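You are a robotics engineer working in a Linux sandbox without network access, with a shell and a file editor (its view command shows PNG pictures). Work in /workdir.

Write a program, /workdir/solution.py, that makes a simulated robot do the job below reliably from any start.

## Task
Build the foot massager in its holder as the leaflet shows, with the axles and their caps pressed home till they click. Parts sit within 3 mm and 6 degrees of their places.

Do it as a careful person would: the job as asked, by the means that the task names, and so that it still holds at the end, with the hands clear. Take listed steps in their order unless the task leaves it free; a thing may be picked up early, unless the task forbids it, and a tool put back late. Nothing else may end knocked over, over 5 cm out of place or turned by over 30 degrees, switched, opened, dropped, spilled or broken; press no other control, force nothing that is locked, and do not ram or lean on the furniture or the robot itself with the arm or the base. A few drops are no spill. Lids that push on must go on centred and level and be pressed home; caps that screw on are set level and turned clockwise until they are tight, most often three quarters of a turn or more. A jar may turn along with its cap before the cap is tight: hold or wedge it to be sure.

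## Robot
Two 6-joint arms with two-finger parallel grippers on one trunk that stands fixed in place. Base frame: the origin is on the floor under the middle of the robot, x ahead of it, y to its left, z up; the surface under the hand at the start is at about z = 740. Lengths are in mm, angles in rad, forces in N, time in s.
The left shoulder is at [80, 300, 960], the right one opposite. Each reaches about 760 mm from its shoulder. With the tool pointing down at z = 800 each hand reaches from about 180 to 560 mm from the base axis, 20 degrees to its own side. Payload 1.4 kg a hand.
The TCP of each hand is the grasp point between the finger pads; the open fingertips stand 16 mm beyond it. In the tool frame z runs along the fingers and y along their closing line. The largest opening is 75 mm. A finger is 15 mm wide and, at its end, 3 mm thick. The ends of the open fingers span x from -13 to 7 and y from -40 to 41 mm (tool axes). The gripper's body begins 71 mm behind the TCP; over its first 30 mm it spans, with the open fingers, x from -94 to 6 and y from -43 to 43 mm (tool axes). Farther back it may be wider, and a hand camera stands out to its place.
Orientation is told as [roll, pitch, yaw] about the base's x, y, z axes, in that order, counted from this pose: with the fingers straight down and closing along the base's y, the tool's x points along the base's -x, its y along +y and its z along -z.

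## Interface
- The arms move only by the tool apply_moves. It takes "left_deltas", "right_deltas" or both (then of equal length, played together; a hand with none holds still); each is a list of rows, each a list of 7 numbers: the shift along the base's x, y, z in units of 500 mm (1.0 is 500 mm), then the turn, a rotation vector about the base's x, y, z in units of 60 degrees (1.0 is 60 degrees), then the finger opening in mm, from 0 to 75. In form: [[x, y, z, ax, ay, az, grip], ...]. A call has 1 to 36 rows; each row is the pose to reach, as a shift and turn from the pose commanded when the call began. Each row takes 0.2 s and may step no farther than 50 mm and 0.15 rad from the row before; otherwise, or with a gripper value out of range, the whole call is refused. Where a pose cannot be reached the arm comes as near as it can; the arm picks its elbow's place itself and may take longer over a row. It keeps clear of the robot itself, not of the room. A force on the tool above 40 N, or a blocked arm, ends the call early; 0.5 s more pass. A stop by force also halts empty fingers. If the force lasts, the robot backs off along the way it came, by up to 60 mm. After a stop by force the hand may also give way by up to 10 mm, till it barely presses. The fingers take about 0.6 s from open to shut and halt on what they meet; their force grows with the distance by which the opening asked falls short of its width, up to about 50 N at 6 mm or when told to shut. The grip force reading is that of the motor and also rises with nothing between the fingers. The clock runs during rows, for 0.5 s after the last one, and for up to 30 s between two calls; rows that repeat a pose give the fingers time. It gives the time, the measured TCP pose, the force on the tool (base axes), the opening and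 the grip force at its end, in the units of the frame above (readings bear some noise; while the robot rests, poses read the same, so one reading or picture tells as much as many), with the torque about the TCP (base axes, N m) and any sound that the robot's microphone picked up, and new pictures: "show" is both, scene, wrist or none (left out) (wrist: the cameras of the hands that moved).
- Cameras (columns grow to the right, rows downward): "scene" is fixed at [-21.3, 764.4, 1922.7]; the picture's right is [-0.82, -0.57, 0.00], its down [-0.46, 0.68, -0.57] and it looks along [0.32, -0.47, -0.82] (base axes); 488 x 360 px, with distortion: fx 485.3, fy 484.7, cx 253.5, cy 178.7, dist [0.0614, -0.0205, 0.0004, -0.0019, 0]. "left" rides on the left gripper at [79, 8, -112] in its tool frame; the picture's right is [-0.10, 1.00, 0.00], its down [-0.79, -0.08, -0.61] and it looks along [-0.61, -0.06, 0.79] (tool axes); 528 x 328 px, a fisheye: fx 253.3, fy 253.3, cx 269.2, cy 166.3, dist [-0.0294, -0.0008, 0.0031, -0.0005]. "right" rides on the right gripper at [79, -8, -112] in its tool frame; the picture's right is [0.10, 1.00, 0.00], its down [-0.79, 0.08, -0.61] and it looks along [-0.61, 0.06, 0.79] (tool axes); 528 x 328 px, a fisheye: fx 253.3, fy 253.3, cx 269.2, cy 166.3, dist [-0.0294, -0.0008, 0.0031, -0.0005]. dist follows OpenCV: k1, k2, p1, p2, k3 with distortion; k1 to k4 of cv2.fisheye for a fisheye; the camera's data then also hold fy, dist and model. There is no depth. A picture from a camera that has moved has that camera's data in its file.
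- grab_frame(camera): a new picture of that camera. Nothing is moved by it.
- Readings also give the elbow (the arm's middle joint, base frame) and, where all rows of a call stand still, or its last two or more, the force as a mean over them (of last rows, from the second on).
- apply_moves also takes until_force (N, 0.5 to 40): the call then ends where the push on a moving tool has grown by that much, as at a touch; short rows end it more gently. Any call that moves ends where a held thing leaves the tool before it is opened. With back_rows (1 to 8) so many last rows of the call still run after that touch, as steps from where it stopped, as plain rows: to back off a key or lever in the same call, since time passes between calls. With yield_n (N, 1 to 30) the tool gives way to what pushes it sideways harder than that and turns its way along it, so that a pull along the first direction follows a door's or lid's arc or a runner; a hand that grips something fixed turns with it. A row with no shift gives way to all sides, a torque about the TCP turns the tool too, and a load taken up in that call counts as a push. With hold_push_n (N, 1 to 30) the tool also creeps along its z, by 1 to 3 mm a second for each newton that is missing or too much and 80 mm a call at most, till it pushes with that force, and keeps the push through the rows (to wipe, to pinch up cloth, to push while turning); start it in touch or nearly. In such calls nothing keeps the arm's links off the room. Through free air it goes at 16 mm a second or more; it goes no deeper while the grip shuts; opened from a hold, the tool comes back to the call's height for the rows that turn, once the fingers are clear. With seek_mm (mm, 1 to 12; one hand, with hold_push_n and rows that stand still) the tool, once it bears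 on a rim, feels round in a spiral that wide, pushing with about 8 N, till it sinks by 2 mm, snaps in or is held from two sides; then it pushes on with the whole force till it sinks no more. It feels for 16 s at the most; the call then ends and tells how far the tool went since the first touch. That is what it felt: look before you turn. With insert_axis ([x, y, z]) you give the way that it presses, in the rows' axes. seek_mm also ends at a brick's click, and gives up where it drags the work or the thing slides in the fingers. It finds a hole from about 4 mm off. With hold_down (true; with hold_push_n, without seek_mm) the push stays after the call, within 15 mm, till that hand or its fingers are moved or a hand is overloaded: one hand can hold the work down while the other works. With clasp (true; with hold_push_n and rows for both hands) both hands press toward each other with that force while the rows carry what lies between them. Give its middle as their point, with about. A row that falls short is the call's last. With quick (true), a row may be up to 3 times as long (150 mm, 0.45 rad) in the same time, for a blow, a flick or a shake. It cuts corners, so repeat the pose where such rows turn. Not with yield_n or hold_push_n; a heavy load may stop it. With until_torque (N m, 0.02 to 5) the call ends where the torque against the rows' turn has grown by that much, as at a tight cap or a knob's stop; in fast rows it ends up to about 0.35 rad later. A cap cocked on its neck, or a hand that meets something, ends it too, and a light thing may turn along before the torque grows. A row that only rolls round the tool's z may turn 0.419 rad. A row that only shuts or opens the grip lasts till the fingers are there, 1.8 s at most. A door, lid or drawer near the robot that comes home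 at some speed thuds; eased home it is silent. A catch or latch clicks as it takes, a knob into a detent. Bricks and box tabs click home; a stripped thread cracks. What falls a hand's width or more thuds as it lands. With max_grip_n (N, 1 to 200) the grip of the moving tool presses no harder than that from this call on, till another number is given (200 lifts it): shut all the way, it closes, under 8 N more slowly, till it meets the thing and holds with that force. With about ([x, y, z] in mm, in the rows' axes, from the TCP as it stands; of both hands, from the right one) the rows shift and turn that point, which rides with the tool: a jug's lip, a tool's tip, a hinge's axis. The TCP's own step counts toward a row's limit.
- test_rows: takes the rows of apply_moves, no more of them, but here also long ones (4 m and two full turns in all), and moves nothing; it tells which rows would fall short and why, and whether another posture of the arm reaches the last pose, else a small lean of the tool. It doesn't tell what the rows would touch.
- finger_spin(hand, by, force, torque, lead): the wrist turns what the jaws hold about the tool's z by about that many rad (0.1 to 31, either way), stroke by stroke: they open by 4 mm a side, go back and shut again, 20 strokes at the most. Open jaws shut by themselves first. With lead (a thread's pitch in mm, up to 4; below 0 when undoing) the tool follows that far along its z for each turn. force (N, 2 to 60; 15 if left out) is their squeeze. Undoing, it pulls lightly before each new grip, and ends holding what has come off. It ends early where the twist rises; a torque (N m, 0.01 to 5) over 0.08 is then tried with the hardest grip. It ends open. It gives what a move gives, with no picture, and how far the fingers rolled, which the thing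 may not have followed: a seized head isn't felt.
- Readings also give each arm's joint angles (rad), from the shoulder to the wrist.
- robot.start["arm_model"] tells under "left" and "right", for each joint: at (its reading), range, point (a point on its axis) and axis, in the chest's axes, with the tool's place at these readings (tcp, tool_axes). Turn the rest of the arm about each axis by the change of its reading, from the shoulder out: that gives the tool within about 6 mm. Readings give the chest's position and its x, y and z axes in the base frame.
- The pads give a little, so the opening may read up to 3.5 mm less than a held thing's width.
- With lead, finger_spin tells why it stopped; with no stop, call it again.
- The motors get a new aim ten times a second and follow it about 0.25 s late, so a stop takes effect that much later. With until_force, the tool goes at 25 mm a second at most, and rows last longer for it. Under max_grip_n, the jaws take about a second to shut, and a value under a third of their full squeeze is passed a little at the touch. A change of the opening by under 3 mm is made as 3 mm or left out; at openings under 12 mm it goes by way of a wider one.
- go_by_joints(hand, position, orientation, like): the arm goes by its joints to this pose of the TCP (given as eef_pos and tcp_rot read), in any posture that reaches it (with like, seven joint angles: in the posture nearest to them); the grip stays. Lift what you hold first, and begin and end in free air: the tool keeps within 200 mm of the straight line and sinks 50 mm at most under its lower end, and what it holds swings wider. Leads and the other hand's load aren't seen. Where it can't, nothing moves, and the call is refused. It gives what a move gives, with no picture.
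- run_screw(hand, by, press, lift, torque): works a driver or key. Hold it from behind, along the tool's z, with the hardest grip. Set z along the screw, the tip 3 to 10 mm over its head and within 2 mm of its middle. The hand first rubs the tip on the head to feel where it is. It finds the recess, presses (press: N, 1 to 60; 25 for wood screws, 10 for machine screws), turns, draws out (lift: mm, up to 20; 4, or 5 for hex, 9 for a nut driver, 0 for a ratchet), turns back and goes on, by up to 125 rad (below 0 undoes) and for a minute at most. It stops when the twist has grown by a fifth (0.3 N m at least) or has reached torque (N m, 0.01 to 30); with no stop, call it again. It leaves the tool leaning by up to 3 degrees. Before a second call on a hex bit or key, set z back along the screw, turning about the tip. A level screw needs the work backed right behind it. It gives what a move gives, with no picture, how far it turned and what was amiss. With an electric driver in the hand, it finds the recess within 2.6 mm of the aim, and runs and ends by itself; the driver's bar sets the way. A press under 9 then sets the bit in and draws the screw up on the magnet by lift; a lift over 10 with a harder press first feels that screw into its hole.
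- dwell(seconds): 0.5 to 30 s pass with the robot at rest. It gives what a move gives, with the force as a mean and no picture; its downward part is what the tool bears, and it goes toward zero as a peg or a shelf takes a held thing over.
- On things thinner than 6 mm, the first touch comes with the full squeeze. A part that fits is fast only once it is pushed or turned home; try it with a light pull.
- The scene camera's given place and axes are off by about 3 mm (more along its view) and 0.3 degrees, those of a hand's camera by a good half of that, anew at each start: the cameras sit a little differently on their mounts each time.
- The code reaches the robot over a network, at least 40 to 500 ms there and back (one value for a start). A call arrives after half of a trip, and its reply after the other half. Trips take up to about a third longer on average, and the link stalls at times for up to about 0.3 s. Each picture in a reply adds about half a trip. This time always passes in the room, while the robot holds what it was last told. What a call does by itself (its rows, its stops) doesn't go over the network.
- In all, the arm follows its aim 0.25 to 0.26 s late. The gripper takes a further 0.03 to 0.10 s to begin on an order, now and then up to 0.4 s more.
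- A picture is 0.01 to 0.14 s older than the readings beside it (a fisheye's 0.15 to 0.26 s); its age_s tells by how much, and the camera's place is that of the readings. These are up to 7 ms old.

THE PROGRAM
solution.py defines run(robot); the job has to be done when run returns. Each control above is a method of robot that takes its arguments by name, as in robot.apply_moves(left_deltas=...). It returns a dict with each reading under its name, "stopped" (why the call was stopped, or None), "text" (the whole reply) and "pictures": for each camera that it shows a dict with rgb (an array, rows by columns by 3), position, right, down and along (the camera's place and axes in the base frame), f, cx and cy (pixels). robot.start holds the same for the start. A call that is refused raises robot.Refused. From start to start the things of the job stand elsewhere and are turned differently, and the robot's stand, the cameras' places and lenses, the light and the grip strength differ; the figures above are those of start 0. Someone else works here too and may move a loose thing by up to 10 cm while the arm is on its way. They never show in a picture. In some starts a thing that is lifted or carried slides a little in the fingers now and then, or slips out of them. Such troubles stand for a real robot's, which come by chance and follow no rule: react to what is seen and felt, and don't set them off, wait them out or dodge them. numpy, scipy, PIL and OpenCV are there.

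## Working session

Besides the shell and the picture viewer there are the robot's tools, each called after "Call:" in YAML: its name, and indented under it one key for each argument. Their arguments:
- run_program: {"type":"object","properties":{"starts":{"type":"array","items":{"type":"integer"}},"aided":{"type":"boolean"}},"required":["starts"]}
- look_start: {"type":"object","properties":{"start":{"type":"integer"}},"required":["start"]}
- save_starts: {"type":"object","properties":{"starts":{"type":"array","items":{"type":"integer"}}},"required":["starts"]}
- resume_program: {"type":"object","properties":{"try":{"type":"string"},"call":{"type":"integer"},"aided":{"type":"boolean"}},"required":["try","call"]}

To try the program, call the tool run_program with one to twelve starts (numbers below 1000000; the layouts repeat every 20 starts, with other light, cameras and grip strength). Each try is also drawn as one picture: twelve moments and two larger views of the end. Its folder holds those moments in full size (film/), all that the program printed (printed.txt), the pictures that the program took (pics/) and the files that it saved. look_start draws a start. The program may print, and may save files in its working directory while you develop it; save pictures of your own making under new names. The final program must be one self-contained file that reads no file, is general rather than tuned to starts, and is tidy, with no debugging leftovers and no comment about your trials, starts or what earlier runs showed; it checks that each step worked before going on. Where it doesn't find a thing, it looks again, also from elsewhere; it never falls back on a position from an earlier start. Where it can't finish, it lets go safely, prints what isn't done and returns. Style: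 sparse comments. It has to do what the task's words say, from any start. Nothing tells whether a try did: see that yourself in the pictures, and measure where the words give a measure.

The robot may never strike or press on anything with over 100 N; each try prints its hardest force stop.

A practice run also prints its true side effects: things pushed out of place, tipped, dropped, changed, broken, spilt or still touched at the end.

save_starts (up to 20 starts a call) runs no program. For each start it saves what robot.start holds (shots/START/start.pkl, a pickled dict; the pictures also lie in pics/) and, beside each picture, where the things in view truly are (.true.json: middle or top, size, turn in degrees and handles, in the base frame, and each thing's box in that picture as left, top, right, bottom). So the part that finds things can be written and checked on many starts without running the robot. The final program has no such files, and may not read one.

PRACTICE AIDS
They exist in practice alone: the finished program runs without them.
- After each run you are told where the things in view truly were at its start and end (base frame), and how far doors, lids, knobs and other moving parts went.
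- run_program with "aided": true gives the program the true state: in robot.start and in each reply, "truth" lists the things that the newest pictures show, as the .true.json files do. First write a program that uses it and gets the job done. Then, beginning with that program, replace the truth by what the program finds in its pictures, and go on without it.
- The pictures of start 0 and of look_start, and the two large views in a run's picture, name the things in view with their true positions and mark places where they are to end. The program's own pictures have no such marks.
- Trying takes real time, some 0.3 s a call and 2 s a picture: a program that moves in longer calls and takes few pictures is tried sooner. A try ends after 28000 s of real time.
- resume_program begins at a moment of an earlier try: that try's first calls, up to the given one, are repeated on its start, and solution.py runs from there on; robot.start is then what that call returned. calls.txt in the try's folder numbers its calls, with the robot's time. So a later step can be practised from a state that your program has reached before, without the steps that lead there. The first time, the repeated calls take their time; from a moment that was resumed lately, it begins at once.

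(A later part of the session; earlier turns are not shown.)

```bash
cd /workdir; cat src/50_map.py src/60_arm.py
```

```text
def lever(arm):
    """Carries a step (shift, turn) of a body over to a point of it that lies arm away."""
    out = np.eye(6)
    out[:3, 3:] = np.cross(arm, np.eye(3))
    return out


def search(score, covariance, first=3000):
    """The step with the best score, by rounds of ever narrower draws."""
    draw = np.random.default_rng(1)
    root = np.linalg.cholesky(covariance + 1e-12 * np.eye(len(covariance)))
    steps = np.zeros((1, len(root)))
    for count, scale in ((first, 1.2), (600, 0.35), (400, 0.18), (300, 0.09), (200, 0.05)):
        tries = steps[draw.integers(len(steps), size=count)] + scale * draw.normal(size=(count, len(root)))
        steps = np.vstack([steps, tries])
        worth = score(steps @ root.T) - 0.004 * norm(steps) ** 2
        steps = steps[np.argsort(-worth)[:12]]
    return root @ steps[0], worth.max()


class Thing:
    """A rigid body whose pose is kept relative to its parent: the room, another thing or a hand."""

    def __init__(self, kind, local, parent=None):
        self.kind, self.local, self.parent = kind, local, parent
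        self.index, self.shade, self.support, self.clash = None, 0.0, 0.0, 0.0
        self.seen, self.shown, self.strikes = 0, 0, 0

    @property
    def frame(self):
        return self.parent.frame @ self.local if self.parent else self.local

    @property
    def place(self):
        return self.frame[:3, 3]

    def hulls(self):
        frame = self.frame
        return [carry(frame, hull) for hull in self.kind.hulls]

    def nudge(self, step):
        self.local = bump(self.local, step)

    def slope(self, size):
        rows = np.eye(size)[self.index]
        if self.parent:
            base = self.parent.frame
            rows = np.kron(np.eye(2), base[:3, :3]) @ rows + lever(self.place - base[:3, 3]) @ self.parent.slope(size)
        return rows


class Map:
    """The things, the scene camera and the faults of the arms, estimated together from outlines in pictures."""

    def __init__(self):
        self.bodies, self.things, self.arms, self.doubt = [], [], [], np.zeros((0, 0))
        self.racked, self.stand_heading = [-1, 0, 1], 0.0

    def add(self, body, spread):
        body.index = len(self.doubt) + np.arange(len(spread))
        self.doubt = np.pad(self.doubt, (0, len(spread)))
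        self.loosen(body, spread)
        self.bodies.append(body)
        if getattr(body, "kind", None):
            self.things.append(body)
        return body

    def remove(self, thing):
        children = [other for other in self.things if other.parent is thing]
        if thing.kind is STAND:
            self.racked = [round(axle.local[0, 3] / STAND_PITCH) for axle in children]
            self.stand_heading = heading(thing.frame)
        for child in children:
            self.remove(child)
        keep = np.setdiff1d(np.arange(len(self.doubt)), thing.index)
        self.doubt = self.doubt[np.ix_(keep, keep)]
        self.bodies.remove(thing)
        self.things.remove(thing)
        for body in self.bodies:
            body.index = np.searchsorted(keep, body.index)

    def loosen(self, body, spread):
        self.doubt[body.index, body.index] += np.square(spread)

    def fade(self, index, share):
        self.doubt[index] *= share
        self.doubt[:, index] *= share

    def put(self, thing, parent, local, spread):
        thing.parent, thing.local = parent, local
        self.fade(thing.index, 0)
        self.loosen(thing, spread)

    def hand_over(self, thing, parent):
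        size, frame = len(self.doubt), thing.frame
        before = thing.slope(size)
        thing.parent, thing.local = parent, inverse(parent.frame) @ frame if parent else frame
        after = thing.slope(size)
        own = after[:, thing.index].copy()
        after[:, thing.index] = 0
        change = np.eye(size)
        change[thing.index] = own.T @ (before - after)
        self.doubt = change @ self.doubt @ change.T

    def of(self, family):
        return [thing for thing in self.things if thing.kind.family == family]

    def relative(self, body, other):
        """How the pose of body as seen from other depends on the estimate."""
        size = len(self.doubt)
        return body.slope(size) - lever(body.frame[:3, 3] - other.frame[:3, 3]) @ other.slope(size)

    def nudge(self, step):
        for body in self.bodies:
            body.nudge(step[body.index])

    def stage(self, view):
        """Draws what the view should show: how many bodies cover each pixel, and where the robot hides them."""
        view.frame = view.mount.frame @ view.offset
        view.things = [thing for thing in self.things if view.covers(thing.hulls()[0])]
        view.crowd, view.robot = np.zeros(view.shape, np.uint8), view.shelf()
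        for thing in view.things:
            for hull in thing.hulls() if thing.kind is not LEAFLET else ():
                layer = np.zeros(view.shape, np.uint8)
                view.paint(layer, hull, 1)
                view.crowd += layer
        for arm in self.arms:
            for hull in arm.hulls(arm is view.mount):
                if view.covers(hull):
                    view.paint(view.robot, hull, 1, grow=2)

    def contour(self, view, thing):
        """Points of the thing's outline and holes that are open to view, with their outward directions."""
        frame, held = thing.frame, thing.parent is view.mount
        parts = [(hull, thing.kind.colour) for hull in thing.hulls()]
        if unit(view.eye - thing.place) @ frame[:3, 2] > 0.35:
            parts += [(carry(frame, hole), "hole") for hole in thing.kind.holes]
        for hull, look in parts:
            points, outward = outline(hull, view.eye, (1.5 if look == "hole" else 3.0) / view.focal[0])
            pixels = view.project(points)
            normals = unit(view.project(points + 0.1 * outward) - pixels)
            inner, outer = pixels - 2 * normals, pixels + 2.5 * normals
            clear = view.pick(view.valid, inner) & view.pick(view.valid, outer) > 0
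            clear &= held | (view.pick(view.robot, pixels) == 0)
            if look == "hole":
                clear &= held | (view.pick(view.crowd, pixels) <= len(thing.kind.hulls))
                clear &= np.ptp(pixels, axis=0).max() > 6
            else:
                clear &= (view.pick(view.crowd, outer) == 0) & (view.pick(view.crowd, inner) <= 1)
            if clear.sum() > 3:
                yield look, points[clear], outward[clear], pixels[clear], normals[clear]

    def vagueness(self, mount):
        """How the pose of a camera's mount beside the holder depends on the estimate, and its covariance."""
        holders = self.of("holder")
        rows = self.relative(mount, holders[0]) if holders else mount.slope(len(self.doubt))
        return rows, rows @ self.doubt @ rows.T

    def register(self, view):
        """A first, rough turn and shift of a camera whose pose is too vague for outlines to be traced."""
        things = [thing for thing in view.things if thing.parent not in self.arms and thing.kind not in (LEAFLET, AXLE)]
        rows, vague = self.vagueness(view.mount)
        if not things or np.trace(vague[3:, 3:]) < 0.015 ** 2:
            return None
        inner, outer = [], []
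        for thing in things:
            points, outward = outline(thing.hulls()[0], view.eye, 0.04)
            margin = min(0.02 * norm(thing.place - view.eye), thing.kind.block[1] / 2)
            inner.append(points - margin * outward)
            outer.append(points + margin * outward)
        inner, outer = np.vstack(inner), np.vstack(outer)
        image = cv2.GaussianBlur(view.wood.astype(np.float32) - view.blue, (0, 0), 2.5)
        mount = view.mount.frame

        def score(steps):
            back = mount @ inverse(bump(mount, steps))
            within, beside = (view.pick(image, view.project(carry(back, points))) for points in (inner, outer))
            return (np.minimum(within, 0) + np.maximum(within, 0) * np.maximum(-beside, 0) * 2).mean(1)

        step, _ = search(score, vague)
        return rows, step

    def trace(self, view, thing, doubt, slack):
        """The offsets of the thing's edges in the view from where they are expected, and their slopes."""
        rows = self.relative(thing, view.mount)
        vague = rows @ doubt @ rows.T
        slopes, offsets, count = [], [], 0
        for look, points, outward, pixels, normals in self.contour(view, thing):
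            pull = np.stack([((view.project(points + 0.1 * way) - pixels) * normals).sum(1) * 10
                             for way in np.eye(3)], 1)
            slope = np.c_[pull, np.cross(points - thing.place, pull)]
            reach = min(2.5 * np.sqrt(np.einsum("ni,ij,nj->n", slope, vague, slope).mean()) + slack, 14)
            offset, found = view.edges(pixels, normals, reach if thing.seen else min(reach, slack + 2), look)
            slopes.append(np.c_[slope, np.eye(2)[int(look == "hole")] + 0 * pixels][found])
            offsets.append(offset[found])
            count += len(found)
        return (rows, np.vstack(slopes), np.concatenate(offsets), count) if count else None

    def fit(self, views, only=None):
        size = len(self.doubt)
        prior, doubt, total = self.doubt, self.doubt, np.zeros(size)
        for view in views:
            self.stage(view)
            rough = self.register(view) if view.mount in self.arms and not only else None
            if rough:
                rows, step = rough
                gain = doubt @ rows.T @ inverse(rows @ doubt @ rows.T + np.diag([4, 4, 4, 1e-4, 1e-4, 1e-4]) / 100)
                self.nudge(gain @ step)
                total = total + gain @ step
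                doubt = doubt - 0.9 * gain @ rows @ doubt
        for slack in (3.0, 3.0, 2.2, 1.8):
            traces = []
            for view in views:
                self.stage(view)
                traces += [(view, thing, self.trace(view, thing, doubt, slack))
                           for thing in view.things if not only or thing in only]
            traces = [(view, thing, *found) for view, thing, found in traces if found]
            step = np.zeros(size)
            for scale in (2 * slack, slack, slack / 2, slack / 3):
                info, pull = np.zeros((size, size)), np.zeros(size)
                for view, thing, rows, slope, offset, _ in traces:
                    if len(offset) < 4:
                        continue
                    weight = 4 / (1 + ((offset - slope[:, :6] @ (rows @ step)) / scale) ** 2) ** 2
                    a, b = slope.T * weight @ slope, slope.T * weight @ offset
                    pixel = norm(thing.place - view.eye) / view.focal[0]
                    shift = np.hypot(0.12, 0.2 * pixel)
                    flaws = np.r_[np.full(3, shift), np.full(3, shift / max(thing.kind.block)), 0.4, 0.5]
                    share = np.eye(8) - a @ inverse(a + np.diag(flaws ** -2.0))
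                    used = np.flatnonzero(rows.any(0))
                    info[np.ix_(used, used)] += rows[:, used].T @ (share @ a)[:6, :6] @ rows[:, used]
                    pull += rows.T @ (share @ b)[:6]
                doubt = np.linalg.solve(np.eye(size) + prior @ info, prior)
                step = doubt @ (pull + info @ total) - total
            self.nudge(step)
            total += step
        self.doubt = (doubt + doubt.T) / 2
        for thing in only or self.things:
            thing.support, thing.clash, thing.shown = 0.0, 0.0, 0
        for view, thing, rows, slope, offset, count in traces:
            close = np.sum(np.abs(offset - slope[:, :6] @ (rows @ step)) < 1.3)
            thing.support, thing.shown = max(thing.support, close / max(count, 12)), max(thing.shown, count)
        for view in views:
            self.stage(view)
            for thing in view.things:
                if not only or thing in only:
                    self.judge(view, thing)

    @staticmethod
    def bare(view, thing, margin):
        """The share of the thing's outline, taken margin pixels inside, at which the view shows the table cloth."""
        hull = thing.hulls()[0]
        if not view.covers(hull):
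            return None
        points, outward = outline(hull, view.eye, 3.0 / view.focal[0])
        pixel = norm(thing.place - view.eye) / view.focal[0]
        inner = view.project(points - min(margin * pixel, thing.kind.block[1]) * outward)
        clear = view.pick(view.valid, inner) > 0
        if thing.parent is not view.mount:
            clear &= view.pick(view.robot, inner) == 0
        return view.pick(view.blue, inner[clear]).mean() if clear.sum() >= max(6, 0.3 * len(clear)) else None

    def judge(self, view, thing):
        """Notes how far the picture gainsays the thing, and whether it is of light or dark wood."""
        bare = self.bare(view, thing, 2.5)
        if bare is None:
            return
        thing.clash = max(thing.clash, bare)
        thing.seen += thing.support > 0.4
        if thing.kind.family in SHADES and not thing.parent and bare < 0.15 and unit(view.eye - thing.place)[2] > 0.6:
            points, outward = outline(thing.hulls()[0], view.eye, 2.0 / view.focal[0])
            top = thing.hulls()[0].mean(0)
            top[2] = 2 * top[2] - TABLE
            face = top + (points - top) * [0.55, 0.55, 0]
            inner, outer = view.project(face), view.project(points + 12 * outward)
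            clear = (view.pick(view.blue | ~view.valid, inner, 1) == 0) & (view.pick(view.robot, inner) == 0)
            own = inner[clear & (view.pick(view.crowd, inner) == 1)]
            cloth = view.pick(view.light, outer)[view.pick(view.blue, outer) > 0]
            if len(own) > 5 and len(cloth) > 5:
                red, green, blue = (np.percentile(view.pick(plane, own), 60) for plane in cv2.split(view.rgb))
                hue = (green - blue) / max(red - blue, 5)
                light = np.log(((red + green + blue) / 3 + 1) ** 2 / np.percentile(cloth, 70) / view.cloth)
                thing.shade += np.clip((hue - 0.52) / 0.1 + (light - 0.15) / 0.8, -1.5, 1.5)
                thing.kind = SHADES[thing.kind.family][int(thing.shade > 0)]

    @staticmethod
    def fringe(view, thing):
        """The share of the thing's outline that borders on wood which nothing accounts for."""
        points, outward = outline(thing.hulls()[0], view.eye, 2.0 / view.focal[0])
        outer = view.project(points + 3.5 * norm(thing.place - view.eye) / view.focal[0] * outward)
        return np.mean(view.pick(view.wood & (cv2.dilate(view.crowd, np.ones((3, 3))) == 0) & (view.robot == 0), outer))

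    def detect(self, views, patterns):
        """Adds what lies on the table in one of the views, is not known yet and is gainsaid by none of them."""
        found, added = [], {}
        for view in views:
            self.stage(view)
            found += [(worth, kind, frame, view) for worth, kind, frame in self.sightings(view, patterns)]
        for worth, kind, frame, view in sorted(found, key=lambda entry: -entry[0]):
            if kind is STAND and np.cos(heading(frame) - self.stand_heading) < 0:
                frame = frame @ standing(0, 0, np.pi, 0)
            thing = Thing(kind, frame)
            middle = kind.hulls[0].mean(0)
            core = carry(frame, middle + (kind.hulls[0][::3] - middle) * [[[0.2]], [[0.5]], [[0.8]]]).reshape(-1, 3)
            if (len(self.of(kind.family)) >= STOCK[kind.family] + SURPLUS * (kind not in FITTINGS)
                    or np.mean(view.pick(view.crowd | view.robot * (kind is not HOLDER), view.project(core)) > 0) > 0.5
                    or any(block_distance(carry(inverse(other.frame), core), other.kind.block).min() < 0
                           for other in self.things if other.parent not in self.arms)
                    or any((self.bare(other, thing, 5) or 0) > 0.5 for other in views)):
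                continue
            added[self.add(thing, [60, 60, 0.15, 0.002, 0.002, 0.2])] = view
            for k in self.racked if kind is STAND else ():
                self.add(Thing(AXLE, pose([k * STAND_PITCH, 0, 8]), thing), [0.7, 0.7, 0.2, 0.015, 0.015, 0])
            for other in views:
                self.stage(other)
        if added:
            self.fit(views, [thing for thing in self.things if thing in added or thing.parent in added])
        for thing, view in added.items():
            if thing.support < 0.3 or self.fringe(view, thing) > 0.25:
                self.remove(thing)

    def sightings(self, view, patterns):
        known = cv2.dilate(view.crowd, np.ones((3, 3), np.uint8))
        for leaflet in self.of("leaflet"):
            view.paint(known, leaflet.hulls()[0], 1)
        for colour, own in (("wood", view.wood & ~view.red), ("red", view.red)):
            free = (cv2.dilate(own.astype(np.uint8), np.ones((3, 3), np.uint8)) > 0) & ~view.blue & (known == 0)
            count, labels = cv2.connectedComponents(cv2.morphologyEx(free.astype(np.uint8), cv2.MORPH_OPEN, np.ones((3, 3))))
            for label in range(1, count):
                pixels = np.argwhere(labels == label)[:, ::-1]
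                spots = view.on_plane(pixels, TABLE + 12)
                near = (spots[:, 0] > 140) & (spots[:, 0] < 760) & (np.abs(spots[:, 1]) < 760)
                near &= unit(view.eye - spots)[:, 2] > 0.45
                for kind, rests in patterns if near.sum() > 8 else ():
                    if kind.colour == colour:
                        yield from self.match(view, kind, rests, pixels[near], spots[near].mean(0), free)

    @staticmethod
    def match(view, kind, rests, pixels, spot, free):
        """Slides the outline of the kind, in each of its resting poses, over a patch of pixels."""
        middle = kind.hulls[0].mean(0)
        for rest in rests:
            centre = carry(rest, middle)
            frame = shifted(rest, np.r_[spot[:2] - centre[:2], TABLE])
            points, outward = outline(carry(frame, kind.hulls[0]), view.eye, 0.004)
            rim = view.project(points)
            area = cv2.contourArea(rim.astype(np.float32))
            if len(pixels) < 0.2 * area:
                return
            some = np.linspace(0, len(rim), 32, endpoint=False).astype(int)
            normals = unit(view.project(points + 0.1 * outward) - rim)[some]
            rim = rim[some] - view.project(carry(frame, middle))
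            margin = min(max(1.6, 0.08 * np.sqrt(area)), 0.2 * norm(rim).min() + 1)
            tries = pixels[(pixels % max(int(margin / 1.4), 1) == 0).all(1)]
            inner, outer, core = (tries[:, None] + ring for ring in (rim - margin * normals, rim + margin * normals, rim / 2))
            worth = (view.pick(free, inner) * (0.35 + 0.65 * view.pick(view.blue, outer)) - 0.3 * view.pick(free, outer)
                     - view.pick(view.blue, inner) - view.pick(view.blue, core)).mean(1)
            while len(worth) and worth.max() > 0.5:
                best = tries[worth.argmax()]
                at = view.on_plane(best, TABLE + centre[2])
                yield worth.max() + 0.5 * (kind.block[0] > 50), kind, shifted(rest, np.r_[at[:2] - centre[:2], TABLE])
                worth[norm(tries - best) < 0.6 * np.sqrt(area)] = 0

    def find_leaflet(self, view, holder):
        """Looks behind the holder for the white foot and sides of the leaflet on the cloth."""
        foot, side = np.linspace(-200, 200, 15), np.linspace(10, 90, 5)
        inner = carry(LEAFLET_SLOPE, np.vstack([grid((7,), foot, (0,)), grid(side, (-205, 205), (0,))]))
        outer = np.vstack([grid((-8,), foot, (0,)), carry(LEAFLET_SLOPE, grid(side, (-220, 220), (0,)))])
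        guess = np.array([holder.place[0] + 220, holder.place[1] + 60, 0])
        white, blue = (cv2.GaussianBlur(mask.astype(np.float32), (0, 0), 1.2) for mask in (view.white, view.blue))

        def score(steps):
            within, beside = (view.project(carry(standing(*(guess + steps).T), points)) for points in (inner, outer))
            return (view.pick(white, within) * (0.3 + 0.7 * view.pick(blue, beside)) - view.pick(blue, within)).mean(1)

        step, worth = search(score, np.diag([25.0, 70.0, 0.09]) ** 2, 8000)
        if worth > 0.55:
            self.add(Thing(LEAFLET, standing(*(guess + step)) @ LEAFLET_SLOPE), [6, 10, 0.5, 0.002, 0.01, 0.02])
FRICTION = np.array([0.0065, 0.013, 0.0095, 0.016, 0.015, 0.019])
WOBBLE = np.array([0.9, 0.9, 0.9, 0.003, 0.003, 0.003])
STICTION = np.array([1.1, 1.3, 1.5, 1.3, 1.9, 1.1])
SELF_SPAN = np.array([1, 1, 1, 150, 150, 150])


def camera_frame(picture):
    axes = np.array([picture["right"], picture["down"], picture["along"]], float).T
    return pose(picture["position"], Rotation.from_matrix(axes).as_matrix())


class Arm(Linkage):
    """One arm: its readings, where its hand truly is, and rows that lead each joint by its friction."""

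    def __init__(self, side, start):
        super().__init__(-1 if side == "left" else 1)
        self.side, self.index, self.load, self.grip = side, None, None, 75.0
        self.play, self.wobble, self.aim, self.adrift = np.zeros(6), np.zeros(6), None, False
        self.stiction = np.tile(STICTION, (2, 1))
        self.read(start)
        self.camera = inverse(self.reading) @ camera_frame(start["pictures"][side])

    def read(self, reply):
        side = self.side
        rot = Rotation.from_euler("xyz", reply[side + "_tcp_rot"]).as_matrix()
        self.width, self.force = reply[side + "_gripper_width"], np.array(reply[side + "_force"], float)
        self.reckon(pose(reply[side + "_eef_pos"], rot @ DOWN), np.delete(reply[side + "_joint angles"], 2))

    def reckon(self, reading, q):
        weight = np.array([6, 6, 6, 2000, 2000, 2000])
        slope = np.vstack([self.jacobian(q) * weight[:, None], 3000 * np.eye(6)])
        self.q = q + np.linalg.lstsq(slope, np.r_[gap(reading, self.forward(q)) * weight, np.zeros(6)], None)[0]
        self.reading, self.aim = reading, self.q.copy() if self.aim is None else self.aim
        self.play = np.clip((self.aim - self.q) / self.drag(self.q), -1, 1)
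        self.nudge(np.zeros(len(self.faults) + 6))

    def drag(self, q):
        """How far each moving joint trails its aim."""
        return FRICTION + 0.12 * np.abs(self.weight(q)) / JOINT_STIFFNESS

    def nudge(self, step):
        self.faults, self.wobble = self.faults + step[:-6], self.wobble + step[-6:]
        self.frame = bump(self.truly(self.q, self.play), self.wobble)
        self.angles = self.q + self.faults[21:] * self.play
        self.rates = None

    def slope(self, size):
        if self.rates is None:
            tries = self.truly(self.q, self.play, self.faults + np.diag(FAULT_SPREAD) * 0.01)
            self.rates = np.c_[gap(tries, self.truly(self.q, self.play)).T / (FAULT_SPREAD * 0.01), np.eye(6)]
        rows = np.zeros((6, size))
        rows[:, self.index] = self.rates
        return rows

    def hulls(self, from_hand):
        """What of the arm may hide things in a picture."""
        hulls = [carry(self.frame, hull) for hull in hand_hulls(self.width)]
        if not from_hand:
            cube = grid(*[(-32, 32)] * 3)
            joints = [*self.chain(self.q)[1][1:5], carry(self.frame, [-44, 0, -100])]
            hulls += [np.vstack([a + cube, b + cube]) for a, b in zip(joints, joints[1:])]
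            hulls.append(carry(self.frame, grid((0, 102), (-20, 20), (-137, -107))))
        return hulls

    def balls(self, q, opening, load=None):
        """Centres and radii of spheres that cover the forearm, the hand and its load at these postures."""
        hand = hand_balls(opening, self.sign)
        if load is not None:
            hand = np.vstack([hand, load])
        joints = self.chain(q)[1]
        links = [joints[..., 2, :] + share * (joints[..., 3, :] - joints[..., 2, :]) for share in np.linspace(0, 1, 7)]
        links = np.stack(links + [joints[..., 3:5, :].mean(-2), joints[..., 4, :]], -2)
        return np.concatenate([links, carry(self.truly(q), hand[:, :3])], -2), np.r_[np.full(9, 52), hand[:, 3]]

    def might(self, q):
        """For each posture, the hardest push whose aim is free and near enough not to count as a blocked arm."""
        forces = np.arange(12, 43, 2)
        aims = self.pushing(q, forces[:, None, None]).reshape(-1, 6)
        strain = gap(self.forward(aims), np.tile(self.forward(q), (len(forces), 1, 1)))
        centres, radii = self.balls(aims, 30)
        some = (radii > 10) | (np.arange(len(radii)) % 6 == 0)
        room = np.min([(block_distance(carry(inverse(frame), centres[:, some]), block) - radii[some]).min(1)
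                       for frame, block in FIXTURES], 0)
        good = (norm(strain[:, :3]) < 205) & (norm(strain[:, 3:]) < 0.68) & (room > 14) & (self.leeway(aims) > 0.03)
        return 10 + 2 * np.cumprod(good.reshape(len(forces), -1), 0).sum(0)

    def holds(self, kind):
        return -6 < self.width - 2 * kind.block[1] < 3

    def load_balls(self):
        return gripped(self.load.kind, self.load.local) if self.load else None

    def line(self, goal):
        """Postures along the straight way to the true pose goal."""
        step = gap(goal, self.frame)
        shares = np.linspace(0, 1, int(norm(step * SELF_SPAN) / 5) + 2)[1:, None]
        return self.posture(bump(self.frame, shares * step - self.wobble))

    def aims(self, postures):
        """What to ask of the joints to pass through the postures; a joint that turns back first crosses its play."""
        aims, last, play = [self.aim], self.angles, self.play
        busy = np.abs(postures - last).max(0) > 0.15 * FRICTION
        for q, lead in zip(postures, self.drag(postures) - self.faults[21:]):
            play = np.where(busy & (np.abs(q - last) > 1e-4), np.sign(q - last), play * busy)
            aims += [last + lead * play, q + lead * play]
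            last = q
        return np.array(aims)

    def spaced(self, aims, pace):
        """One aim for each row, at most pace mm apart."""
        frames = self.forward(aims)
        steps = gap(frames[1:], frames[:-1])
        way = np.r_[0, np.cumsum(np.maximum(norm(steps[:, :3]) / pace, norm(steps[:, 3:]) / 0.12) + 1e-9)]
        marks = np.linspace(0, way[-1], int(way[-1]) + 2)[1:]
        return np.stack([np.interp(marks, way, joint) for joint in aims.T], 1)

    def rows(self, aims):
        steps = gap(self.forward(aims), self.forward(self.aim)) / np.repeat([500, np.pi / 3], 3)
        return np.c_[steps, np.full(len(steps), self.grip)].tolist()

    def pulse(self, step):
        """Aims that jolt the joints over their friction by this small step and leave them without strain."""
        way = np.sign(step)
        jolt = way * self.stiction[(way > 0) * 1, range(6)] * self.drag(self.q) + step * [1, 1.6, 1.6, 1.6, 2.2, 2]
        jolt /= max(1, *norm((self.jacobian(self.q) @ jolt).reshape(2, 3)) / [40, 0.11])
        slow = np.where(np.arange(6) == 0, jolt, step)
        return self.q + np.array([0 * step, jolt, slow, slow, step])

    def learn(self, step, went):
        short = (np.abs(step) - went * np.sign(step) + 0.002 * (went * np.sign(step) < 0.001)) * (step != 0)
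        which = (step > 0) * 1, range(6)
        self.stiction[which] += np.clip(0.7 * short / self.drag(self.q), -0.25, 0.25)
        self.stiction = np.clip(self.stiction, 0.6 * STICTION, 1.5 * STICTION)


def gripped(kind, local):
    balls = kind_balls(kind)
    return np.c_[carry(local, balls[:, :3]), balls[:, 3]]
```

```bash
cd /workdir; cat src/70_rig.py src/80_plan.py
```

```text
JERK = np.array([0.001, 0.002, 0.002, 0.002, 0.0015, 0.002])


class Rig:
    """The robot with its map: looking, and moving clear of what is known."""

    def __init__(self, robot):
        self.robot, self.map, self.sounds = robot, Map(), ""
        self.arms = self.map.arms = [Arm(side, robot.start) for side in ("left", "right")]
        for arm in self.arms:
            self.map.add(arm, np.r_[FAULT_SPREAD, WOBBLE])
        self.scene = self.map.add(Thing(None, camera_frame(robot.start["pictures"]["scene"])), np.repeat([4, 0.006], 3))
        self.work = Thing(None, np.eye(4))
        self.draw = np.random.default_rng(0)

    def other(self, arm):
        return self.arms[arm is self.arms[0]]

    def view(self, mount):
        if mount is self.scene:
            return View(self.robot.grab_frame(camera="scene")["pictures"]["scene"], mount, np.eye(4))
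        picture = self.robot.grab_frame(camera=mount.side)["pictures"][mount.side]
        mount.reckon(camera_frame(picture) @ inverse(mount.camera), mount.q)
        return View(picture, mount, mount.camera)

    def measure(self, *mounts):
        views = [self.view(mount) for mount in mounts]
        self.map.fit(views)
        return views

    def look(self, mount):
        """Takes a picture and brings the map up to date: what it gainsays goes, and what is new is added."""
        view, = self.measure(mount)
        if mount is not self.scene and not self.trusts(view):
            return
        for thing in [thing for thing in self.map.things if not thing.parent and thing is not self.work.parent]:
            thing.strikes = 0 if thing.support > 0.5 else thing.strikes + (thing.shown > 20 and thing.support < 0.3)
            if (thing.clash > 0.2 or thing.strikes > 2) and thing.kind is not LEAFLET:
                self.map.remove(thing)
        self.map.detect([view], [(kind, rests) for kind, rests in UPRIGHT if not (kind in FITTINGS and self.map.of(kind.family))])
        if self.map.of("holder") and not self.map.of("leaflet"):
            self.map.find_leaflet(view, self.map.of("holder")[0])

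    def trusts(self, view):
        votes = [1 if thing.support > 0.5 and thing.clash < 0.1 else -1 if thing.clash > 0.2 else 0
                 for thing in view.things if thing.parent not in self.arms]
        return sum(votes) >= 0 and np.trace(self.map.vagueness(view.mount)[1][3:, 3:]) < 0.015 ** 2

    def order(self, arm, aim, control, **arguments):
        try:
            reply = getattr(self.robot, control)(**arguments)
        except self.robot.Refused as why:
            raise Trouble(f"a move was refused ({why})") from why
        short = reply["stopped"] or ("out of reach" if "out of reach" in reply["text"] else None)
        before, arm.aim = arm.reading, aim
        for each in self.arms:
            each.read(reply)
        share = 0.97 * np.exp(-norm(gap(arm.reading, before) * SELF_SPAN) / 150)
        arm.wobble *= share
        arm.nudge(np.zeros(len(arm.index)))
        self.map.fade(arm.index[-6:], share)
        self.map.loosen(arm, np.r_[0 * FAULT_SPREAD, WOBBLE * np.sqrt(1 - share ** 2)])
        self.sounds += str(reply.get("heard", ""))
        if short:
            arm.aim, arm.adrift = arm.q.copy(), True
            raise Trouble(f"the {arm.side} arm was stopped ({short})")

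    def send(self, arm, aims, rest=1):
        if arm.adrift:
            self.anchor(arm)
        rows = arm.rows(aims)
        self.order(arm, aims[-1], "apply_moves", **{arm.side + "_deltas": rows + rows[-1:] * rest})

    def anchor(self, arm):
        """After a stop the commanded pose is not known; a move on the spot sets it anew."""
        frame = arm.forward(arm.q)
        with contextlib.suppress(Trouble):
            self.order(arm, arm.q.copy(), "go_by_joints", hand=arm.side, position=frame[:3, 3].tolist(),
                       orientation=Rotation.from_matrix(frame[:3, :3] @ DOWN).as_euler("xyz").tolist(),
                       like=np.insert(arm.q, 2, 0).tolist())
        arm.adrift = False

    def ease(self, arm):
        self.send(arm, arm.spaced(np.array([arm.aim, arm.q]), 15))

    def drive(self, arm, postures, pace=30):
        aims = arm.spaced(arm.aims(postures), pace)
        for part in np.array_split(aims, (len(aims) + 32) // 33):
            self.send(arm, part)
            if np.any(np.abs(arm.aim - arm.q) > 2 * arm.drag(arm.q) + 0.025):
                self.ease(arm)
                raise Trouble(f"the {arm.side} arm was held back")

    def glide(self, arm, goal, pace=15):
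        """Moves the hand straight to the goal, or as far as it reaches."""
        postures = arm.line(goal)
        postures = postures[np.cumprod(arm.leeway(postures) > min(arm.leeway(arm.angles) - 0.005, 0.03)) > 0]
        if len(postures):
            self.drive(arm, postures, pace)

    def settle(self, arm, goal, point, slack, along=None):
        """Edges the hand on, with the fewest joints, until its point (tool frame) is within slack of the goal's.

        What lies along the given step counts only as height. Tells how many moves it took.
        """
        sets = grid(*[(0, 1)] * 6)[1:]
        count = np.eye(6) if along is None else np.eye(6) - np.outer(along / along[2] - np.eye(6)[2], np.eye(6)[2])
        for moves in range(14):
            measure = count @ lever(arm.frame[:3, :3] @ point) / slack[:, None]
            miss = measure @ gap(goal, arm.frame)
            if norm(miss) < 1 + 0.07 * moves:
                break
            slope = measure @ arm.jacobian(arm.q)
            steps = sets * (np.linalg.pinv(slope * sets[:, None]) @ miss)
            cost = norm(steps @ slope.T - miss) ** 2 + sets @ (norm(slope.T) * JERK) ** 2
            step = steps[cost.argmin()]
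            step, before = step * min(1, 0.02 / np.abs(step).max()), arm.q
            self.send(arm, arm.pulse(step), rest=0)
            arm.learn(step, arm.q - before)
        return moves

    def grip(self, arm, opening):
        arm.grip = float(opening)
        try:
            self.send(arm, arm.aim[None])
        except Trouble:
            self.send(arm, arm.aim[None])

    def clearance(self, arm, q, opening, load=None, skip=(), extra=(), alone=False, floor=TABLE):
        """For each posture, the least distance of the arm and its load from anything else."""
        centres, radii = arm.balls(q, int(opening), load)
        own = len(radii) - (0 if load is None else len(load))
        least = (centres[..., 2] - radii + 12 * (radii < 5))[:, :own].min(1) - floor
        blocks = [(thing.frame, thing.kind.block) for thing in self.map.things
                  if thing not in skip and thing.parent not in (self.arms if alone else [arm])]
        for frame, block in [*blocks, *extra, *FIXTURES]:
            back = inverse(frame)
            rough = block_distance(carry(back, centres[:, ::12]), block).min(1)
            near = rough < least.clip(max=60) + 150
            if near.any():
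                least[near] = np.minimum(least[near], (block_distance(carry(back, centres[near]), block) - radii).min(1))
        if not alone:
            other = self.other(arm)
            theirs, sizes = other.balls(other.angles, int(other.width))
            big = sizes > 8.5
            theirs, sizes = np.vstack([theirs[big], other.frame[:3, 3]]), np.r_[sizes[big], 25 + other.width / 2]
            big = radii > 4
            near = np.flatnonzero(cdist(centres[:, :14].reshape(-1, 3), theirs[::4]).reshape(len(q), -1).min(1) < 290)
            for k in near:
                least[k] = min(least[k], (cdist(centres[k, big], theirs) - sizes - radii[big, None]).min() - 42)
        return least

    def route(self, arm, goal):
        """Postures that lead to the goal, by way of at most three others, with room to spare."""
        start, load = arm.angles, arm.load_balls()
        ends = self.clearance(arm, np.array([start, goal]), arm.width, load, floor=TABLE + 30)

        def eased(q, rise, back):
            frame = arm.forward(q)
            inward = unit((arm.base - frame[:3, 3]) * [1, 1, 0])
            return arm.backward(shifted(frame, rise * UP + back * inward))

        options = [[]]
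        for _ in range(150):
            top, back = self.draw.uniform(830, 1130), self.draw.uniform(0, 1, 2) ** 2 * 260
            vias = [eased(q, max(top - arm.forward(q)[2, 3], 0), b) for q, b in zip((start, goal), back)]
            perch = self.perch(arm, np.degrees(self.draw.normal((start[0] + goal[0]) / 2, 0.3)), np.degrees(goal[5] / 2))
            options += [vias, [vias[0]], [vias[1]], [(vias[0] + vias[1]) / 2], [vias[0], perch, vias[1]]]
        options = [np.array([start, *vias, goal]) for vias in options]
        options = [corners for corners in options if len(corners) == 2 or arm.leeway(corners[1:-1]).min() > 0.06]
        spans = [norm(np.diff(corners, axis=0) * [450, 450, 350, 220, 180, 130]) for corners in options]
        best, best_room = None, -1e9
        order = np.argsort([span.sum() + 40 * len(span) for span in spans])
        for k in order[np.unique(np.r_[0, np.linspace(0, len(order) - 1, 90)].astype(int))]:
            way = np.r_[0, np.cumsum(spans[k] + 1e-6)]
            marks = np.union1d(np.linspace(0, way[-1], int(way[-1] / 22) + 2), way)
            postures = np.stack([np.interp(marks, way, joint) for joint in options[k].T], 1)
            wanted = np.minimum(np.minimum(ends[0] + 0.12 * marks, ends[1] + 0.12 * (way[-1] - marks)) - 1.5, 28)
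            room = (self.clearance(arm, postures, arm.width, load, floor=TABLE + 30) - wanted).min()
            if room > best_room:
                best, best_room = postures[1:], room
            if room > 0:
                break
        if best_room < -8:
            raise Blocked(f"the {arm.side} arm has no free way")
        return best

    def travel(self, arm, goal):
        """Moves the arm to a posture; the other one makes way if it has to."""
        try:
            postures = self.route(arm, goal)
        except Blocked:
            self.park(self.other(arm))
            postures = self.route(arm, goal)
        self.drive(arm, postures)

    def park(self, arm, waist=-25):
        if np.abs(arm.angles - self.perch(arm, waist)).max() < 0.05:
            return
        try:
            self.drive(arm, self.route(arm, self.perch(arm, waist)))
        except Blocked:
            for each in (self.other(arm), arm):
                self.drive(each, self.route(each, self.perch(each, waist if each is arm else -25)))

    def asides(self, arm):
        """Two perches, well apart, that hide the least of the table from the scene camera."""
        waists = np.arange(-80, 21, 10)
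        spots = grid(np.arange(220, 641, 35), np.arange(-560, 561, 40), (TABLE + 20,))
        centres, radii = arm.balls(np.array([self.perch(arm, waist) for waist in waists]), 75)
        misses = norm(np.cross(centres[:, radii > 10, None] - self.scene.place, unit(spots - self.scene.place)))
        hidden = (misses < radii[radii > 10, None] + 10).any(1) @ np.exp(-(spots[:, 1] / 450) ** 2) + np.abs(waists + 25) / 50
        best = waists[hidden.argmin()]
        return best, waists[(hidden + 1e3 * (np.abs(waists - best) < 45)).argmin()]

    def perch(self, arm, waist, roll=0.0):
        """A high posture near the shoulder, turned toward the middle by waist."""
        q = arm.backward(pose(arm.base + [270, 0, 85], tool(0, 14)))
        return q + np.radians([waist, 0, 0, 0, 0, roll])

    @staticmethod
    def apart(arm, q, avoid):
        centres, radii = arm.balls(q, int(arm.width))
        return all((cdist(centres, theirs) - sizes - radii[:, None]).min() > 75 for theirs, sizes in avoid)

    def observe(self, arm, targets, worth, avoid=()):
        """Takes the camera to the free place of most worth that shows all the targets, if there is one."""
        q = self.draw.uniform([-1.2, -0.6, 0.7, 0, 0.9, -1.85], [1.5, 1.3, 2.8, 1.45, 2.25, 1.85], (40000, 6))
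        q[:, 3] = np.pi - q[:, 1] - q[:, 2] - q[:, 3]
        q = np.vstack([arm.angles, q[arm.leeway(q) > 0.1]])
        cameras = arm.truly(q) @ arm.camera
        eyes = cameras[:, None, :3, 3]
        rays = unit((targets - eyes) @ cameras[:, :3, :3])
        shows = (rays[..., 2] > 0.64) & (rays[..., 1] > -0.5) & ((rays[..., 1] < -0.06) | (np.abs(rays[..., 0]) > 0.6))
        merit = worth(eyes[:, 0]) + 0.7 * (np.arange(len(q)) == 0)
        order = np.flatnonzero((shows & ~shelved(eyes, targets - eyes)).all(1))
        order = order[np.argsort(-merit[order])][:600]
        free = (k for k in order if self.apart(arm, q[k], avoid) and self.clearance(arm, q[k:k + 1], arm.width)[0] > 25)
        for k in itertools.islice(free, 4):
            try:
                if k:
                    self.drive(arm, self.route(arm, q[k]))
                    self.ease(arm)
                return True
            except Blocked:
                pass
        return False
# The leaflet's steps: what goes on the three axles, and how high above the base board.
STEPS = [((AXLE,) * 3, -AXLE_DEPTH), ((RIBBED, KNOBBED, RIBBED), 0), ((KNOBBED, RIBBED, KNOBBED), 42), ((RAIL,), 84),
         ((KNOBBED, RIBBED, KNOBBED), 98), ((RIBBED, KNOBBED, RIBBED), 140), ((END,), 182), ((CAP,) * 3, 201)]
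OPENING = {"axle": 34, "roller": 58, "board": 70, "cap": 42}
PUSH = {AXLE: 42, CAP: 30}
HOVER, THREAD = 30.0, 30.0
TOWER = (75, 25, 8, 0, 242)
DETOUR, AWKWARD = 2.5, 3.0


class Seat:
    """The place of one part in the massager."""

    def __init__(self, kind, slot, height):
        self.kind, self.slot, self.height, self.part, self.done = kind, slot, height, None, False
        self.local = pose([slot * PITCH, 0, BASE_TOP + height])
        self.entry = AXLE_DEPTH if kind is AXLE else AXLE_LENGTH - AXLE_DEPTH - height

    def __str__(self):
        return f"the {self.kind.name} at {self.height:.0f} mm over hole {self.slot + 2}"


def pinch(along, bottom, tilt):
    """A hold with the very fingertips, which stay above this height in the part's frame."""
    height = bottom + 5 * (abs(np.cos(np.radians(tilt))) + abs(np.sin(np.radians(tilt))))
    return pose([along, 0, height], tool(0, tilt)) @ pose([-2, 0, -11])


@functools.lru_cache(None)
def grips(kind):
    """Ways to hold a part, as tool poses in its frame, and what speaks against each."""
    tilts = [-30, -20, -10, 0, *range(10, 56, 5)]
    if kind is AXLE:
        found = [(pose([0, 0, height], tool(0, tilt)) @ pose([3, 0, -3]), 0)
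                 for tilt, height in grid((60, 66, 72), (78, 90, 105))]
    elif kind.family == "roller":
        found = [(pose([0, 0, 27], tool(0, tilt)) @ pose([3, 0, -4]), tilt < 10) for tilt in tilts]
        found += [(pinch(0, 25, tilt), 1.5) for tilt in (-20, 0, 20, 30, 40, 45, 50, 55, 60)]
    else:
        found = [(pinch(along, 2, tilt), (tilt < 0) + 0.3 * (along < -50))
                 for tilt, along in grid(tilts, (0,) if kind is CAP else (-60, -23, 0, 23))]
    return tuple(map(np.array, zip(*found)))


# Far from the robot a board can only be fitted with the fingers nearly level, a hold that the table does not allow.
LEVEL_HOLDS = np.array([pinch(-40, 1, tilt) for tilt in (70, 77, 84)])


def turns(kind):
    """The turns about its own axis that leave a part as it is."""
    return standing(0, 0, np.radians(np.arange(0, 360, 180 if kind.family == "board" else 12)), 0)


def approach(kind, frames):
    """Where the hand waits before it takes a part and after it has let go."""
    if kind is AXLE:
        return shifted(frames, -45 * unit(frames[..., :3, 2] * [1, 1, 0]) + 10 * UP)
    return shifted(frames, {"roller": 55, "board": 45, "cap": 36}[kind.family] * UP)


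def cheapest(cost, frames):
    best = np.arange(len(cost)), cost.argmin(1)
    return cost[best], frames[best]


class Planner:
    """Rates the ways to take a part and to set it down; an infinite cost marks what cannot be done."""

    def __init__(self, rig):
        self.rig, self.whim = rig, 0.0

    def strain(self, arm, frames, opening, least, **options):
        """The cost of having the hand at each of these poses."""
        flat = frames.reshape(-1, 4, 4)
        cost = np.full(len(flat), np.inf)
        near = np.flatnonzero(arm.leeway(arm.backward(flat)) > -0.1) if len(flat) else []
        if len(near):
            q = arm.posture(flat[near])
            leeway = arm.leeway(q)
            good = (leeway > 0.05) & (norm(gap(arm.truly(q), flat[near]) * SELF_SPAN) < 1)
            if good.any():
                room = self.rig.clearance(arm, q[good], opening, alone=True, **options) - least
                tight = 3 * np.exp(-np.maximum(room, -6) / 4) + 6 * np.exp(-leeway[good] / 0.11)
                cost[near[good]] = np.where(room > -6, tight, np.inf)
        return (cost + self.whim * self.rig.draw.random(len(cost))).reshape(frames.shape[:-2])

    @staticmethod
    def weakness(arm, kind, frames, cost):
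        """The cost with what it adds that the hand cannot press hard at a pose."""
        good = np.isfinite(cost)
        if kind in PUSH and good.any():
            lack = np.maximum(PUSH[kind] - arm.might(arm.posture(frames[good])), 0)
            cost[good] += lack * (0.25 if kind is AXLE else 0.6)
        return cost

    def around(self, arm, kind, frame, holds, skip=(), built=False):
        """The cost and the tool pose of each way to take or leave a part at this frame, now or once all is built."""
        frames = frame @ turns(kind)[None] @ holds[:, None]
        cost, extra = np.zeros(frames.shape[:2]), [(self.rig.work.frame, TOWER)] * built
        for way in (frames, approach(kind, frames), shifted(frames, (30 if kind is CAP else 50) * UP)):
            good = np.isfinite(cost)
            here = self.strain(arm, way[good], OPENING[kind.family], 3, skip=skip, extra=extra)
            cost[good] = np.maximum(cost[good], here)
        return cost, frames

    def at_table(self, arm, kind, frame, holds, **options):
        return cheapest(*self.around(arm, kind, frame, holds, **options))

    def at_seat(self, arm, seat, holds):
        """For each hold, the least cost of fitting a part, and the tool pose with the part at its seat."""
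        kind = seat.kind
        frames = self.rig.work.frame @ seat.local @ turns(kind)[None] @ holds[:, None]
        cost = np.zeros(frames.shape[:2])
        for rise, least in ((seat.entry + HOVER, 6), (seat.entry, 4), (max(seat.entry - THREAD - 6, 0), 2)):
            good = np.isfinite(cost)
            here = self.strain(arm, shifted(frames[good], rise * UP), 2 * kind.block[1] + 12, least)
            cost[good] = np.maximum(cost[good], here)
        return cheapest(self.weakness(arm, kind, frames, cost), frames)

    def passing(self, arm, seat, holds):
        """For each hold, the cost of fitting a part after handing it to the other arm."""
        by_its_end = (np.abs(holds[:, 0, 3]) > 55) & (-np.sign(holds[:, 0, 3]) * holds[:, 0, 2] > 0.2)
        if seat.kind.family != "board":
            return np.full(len(holds), np.inf)
        return np.where(by_its_end, self.at_seat(self.rig.other(arm), seat, LEVEL_HOLDS)[0].min() + DETOUR, np.inf)

    def onward(self, seat):
        """For each arm and each of the grips, the cost of fitting a part without setting it down."""
        holds, against = grips(seat.kind)
        return {arm: np.minimum(self.at_seat(arm, seat, holds)[0], self.passing(arm, seat, holds)) + against
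                for arm in self.rig.arms}

    def spots(self, kind):
        """Free places on the table, the roomiest first."""
        things = [thing for thing in self.rig.map.things if thing.parent not in self.rig.arms]
        places = grid(np.arange(245, 561, 15), np.arange(-435, 436, 15), (TABLE + 10,))
        room = np.min([block_distance(carry(inverse(thing.frame), places), thing.kind.block) for thing in things], 0)
        balls, found = kind_balls(kind), []
        while room.max() > kind.block[1] + 16 and len(found) < (60 if kind.family == "board" else 20):
            place = places[room.argmax()]
            room[norm(places - place) < 65] = 0
            for yaw in np.radians(np.arange(0, 180, 30)) if kind.family == "board" else (0.0,):
                frame = standing(*place[:2], yaw)
                if all((block_distance(carry(inverse(thing.frame) @ frame, balls[:, :3]), thing.kind.block)
                        - balls[:, 3]).min() > 14 for thing in things):
                    found.append(frame)
        return found

    def relays(self, seat):
        """Places to leave a part for a second grip: the cost of each grip there, and of fitting it from there."""
        kind, onward = seat.kind, self.onward(seat)
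        for spot in self.spots(kind) if kind is not AXLE else ():
            there = {arm: self.at_table(arm, kind, spot, grips(kind)[0], built=True)[0] for arm in onward}
            yield spot, there, min((there[arm] + onward[arm]).min() for arm in onward) + DETOUR

    def fetch(self, parts, seat, now=True):
        """The best arm, part and tool pose to take it, to be fitted now or else only set aside."""
        kind, arms = seat.kind, self.rig.arms
        holds, against = grips(kind)
        starts = [(arm, part, *self.at_table(arm, kind, part.frame, holds, skip=[part])) for arm in arms for part in parts]

        def ways(onward):
            return [((cost + onward[arm]).min(), arm, part, frames[(cost + onward[arm]).argmin()])
                    for arm, part, cost, frames in starts]

        options = ways(self.onward(seat)) if now else []
        if parts and min([option[0] for option in options], default=np.inf) > AWKWARD:
            for _, there, rest in self.relays(seat):
                options += ways({arm: there[arm] + against + rest for arm in arms})
        return self.choose(options, f"no {kind.name} is within reach")

    def deliver(self, arm, seat, now=True):
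        """What to do with the load: fit it, pass it to the other hand or leave it on the table; and the tool pose."""
        hold = inverse(arm.load.local)[None]
        cost, frames = self.at_seat(arm, seat, hold)
        options = [(cost[0], "fit", frames[0]), (self.passing(arm, seat, hold)[0], "pass", None)] * now
        if min([option[0] for option in options], default=np.inf) > AWKWARD:
            for spot, _, rest in self.relays(seat):
                cost, frames = self.at_table(arm, seat.kind, spot, hold)
                options.append((cost[0] + rest, "leave", frames[0]))
        return self.choose(options, f"the {seat.kind.name} can be neither fitted nor set down as it is held")

    def meeting(self, giver, seat):
        """The tool poses of the giver and the taker at which a board changes hands."""
        taker, kind, old = self.rig.other(giver), seat.kind, inverse(giver.load.local)
        new = turns(kind)[int(old[0, 3] < 0)] @ LEVEL_HOLDS[self.at_seat(taker, seat, LEVEL_HOLDS)[0].argmin()]
        places = self.rig.draw.uniform([250, -250, 880, 0, -0.6], [450, 250, 1080, 2 * np.pi, 0.6], (6000, 5))
        frames = pose(places[:, :3], turn(2, places[:, 3]) @ turn(1, places[:, 4]))
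        frames = frames[((frames @ new)[:, 1, 3] - (frames @ old)[:, 1, 3]) * giver.sign > 80]
        cost = sum(self.strain(arm, way, 70, 25, load=arm.load_balls()) for arm, hold in ((giver, old), (taker, new))
                   for way in (frames @ hold, approach(kind, frames @ hold)))
        return self.choose(zip(cost, frames @ old, frames @ new), f"the hands cannot meet to pass the {kind.name}")

    def take_over(self, part):
        """The tool pose and the arm that are best for pressing home a part that already stands in its seat."""
        options = []
        for arm in self.rig.arms:
            cost, frames = self.around(arm, part.kind, part.frame, grips(part.kind)[0], skip=[part])
            options += zip(*cheapest(self.weakness(arm, part.kind, frames, cost / 2), frames), itertools.repeat(arm))
        return self.choose(options, f"the {part.kind.name} cannot be gripped for pressing")

    def effort(self, part, gone=(), built=False):
        """The least cost of taking a part, were some things gone or the massager built."""
        holds, against = grips(part.kind)
        return min((self.at_table(arm, part.kind, part.frame, holds, skip=[part, *gone], built=built)[0] + against).min()
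                   for arm in self.rig.arms)

    def stranded(self, part):
        """Whether a part had better be moved before the massager stands in the way."""
        later = self.effort(part, self.rig.map.of("axle"), built=True)
        return later > AWKWARD and later > self.effort(part) + 1

    def obstacle(self, part, others):
        """Another loose part that is in the way of this one, if any."""
        now = self.effort(part)
        near = [other for other in others if other is not part and norm(other.place - part.place) < 220]
        return next((other for other in near if now > AWKWARD + 1 and self.effort(part, [other]) < now - 2), None)

    @staticmethod
    def choose(options, complaint):
        cost, *choice = min(options, key=lambda option: option[0], default=[np.inf])
        if np.isinf(cost):
            raise Trouble(complaint)
        return choice
```

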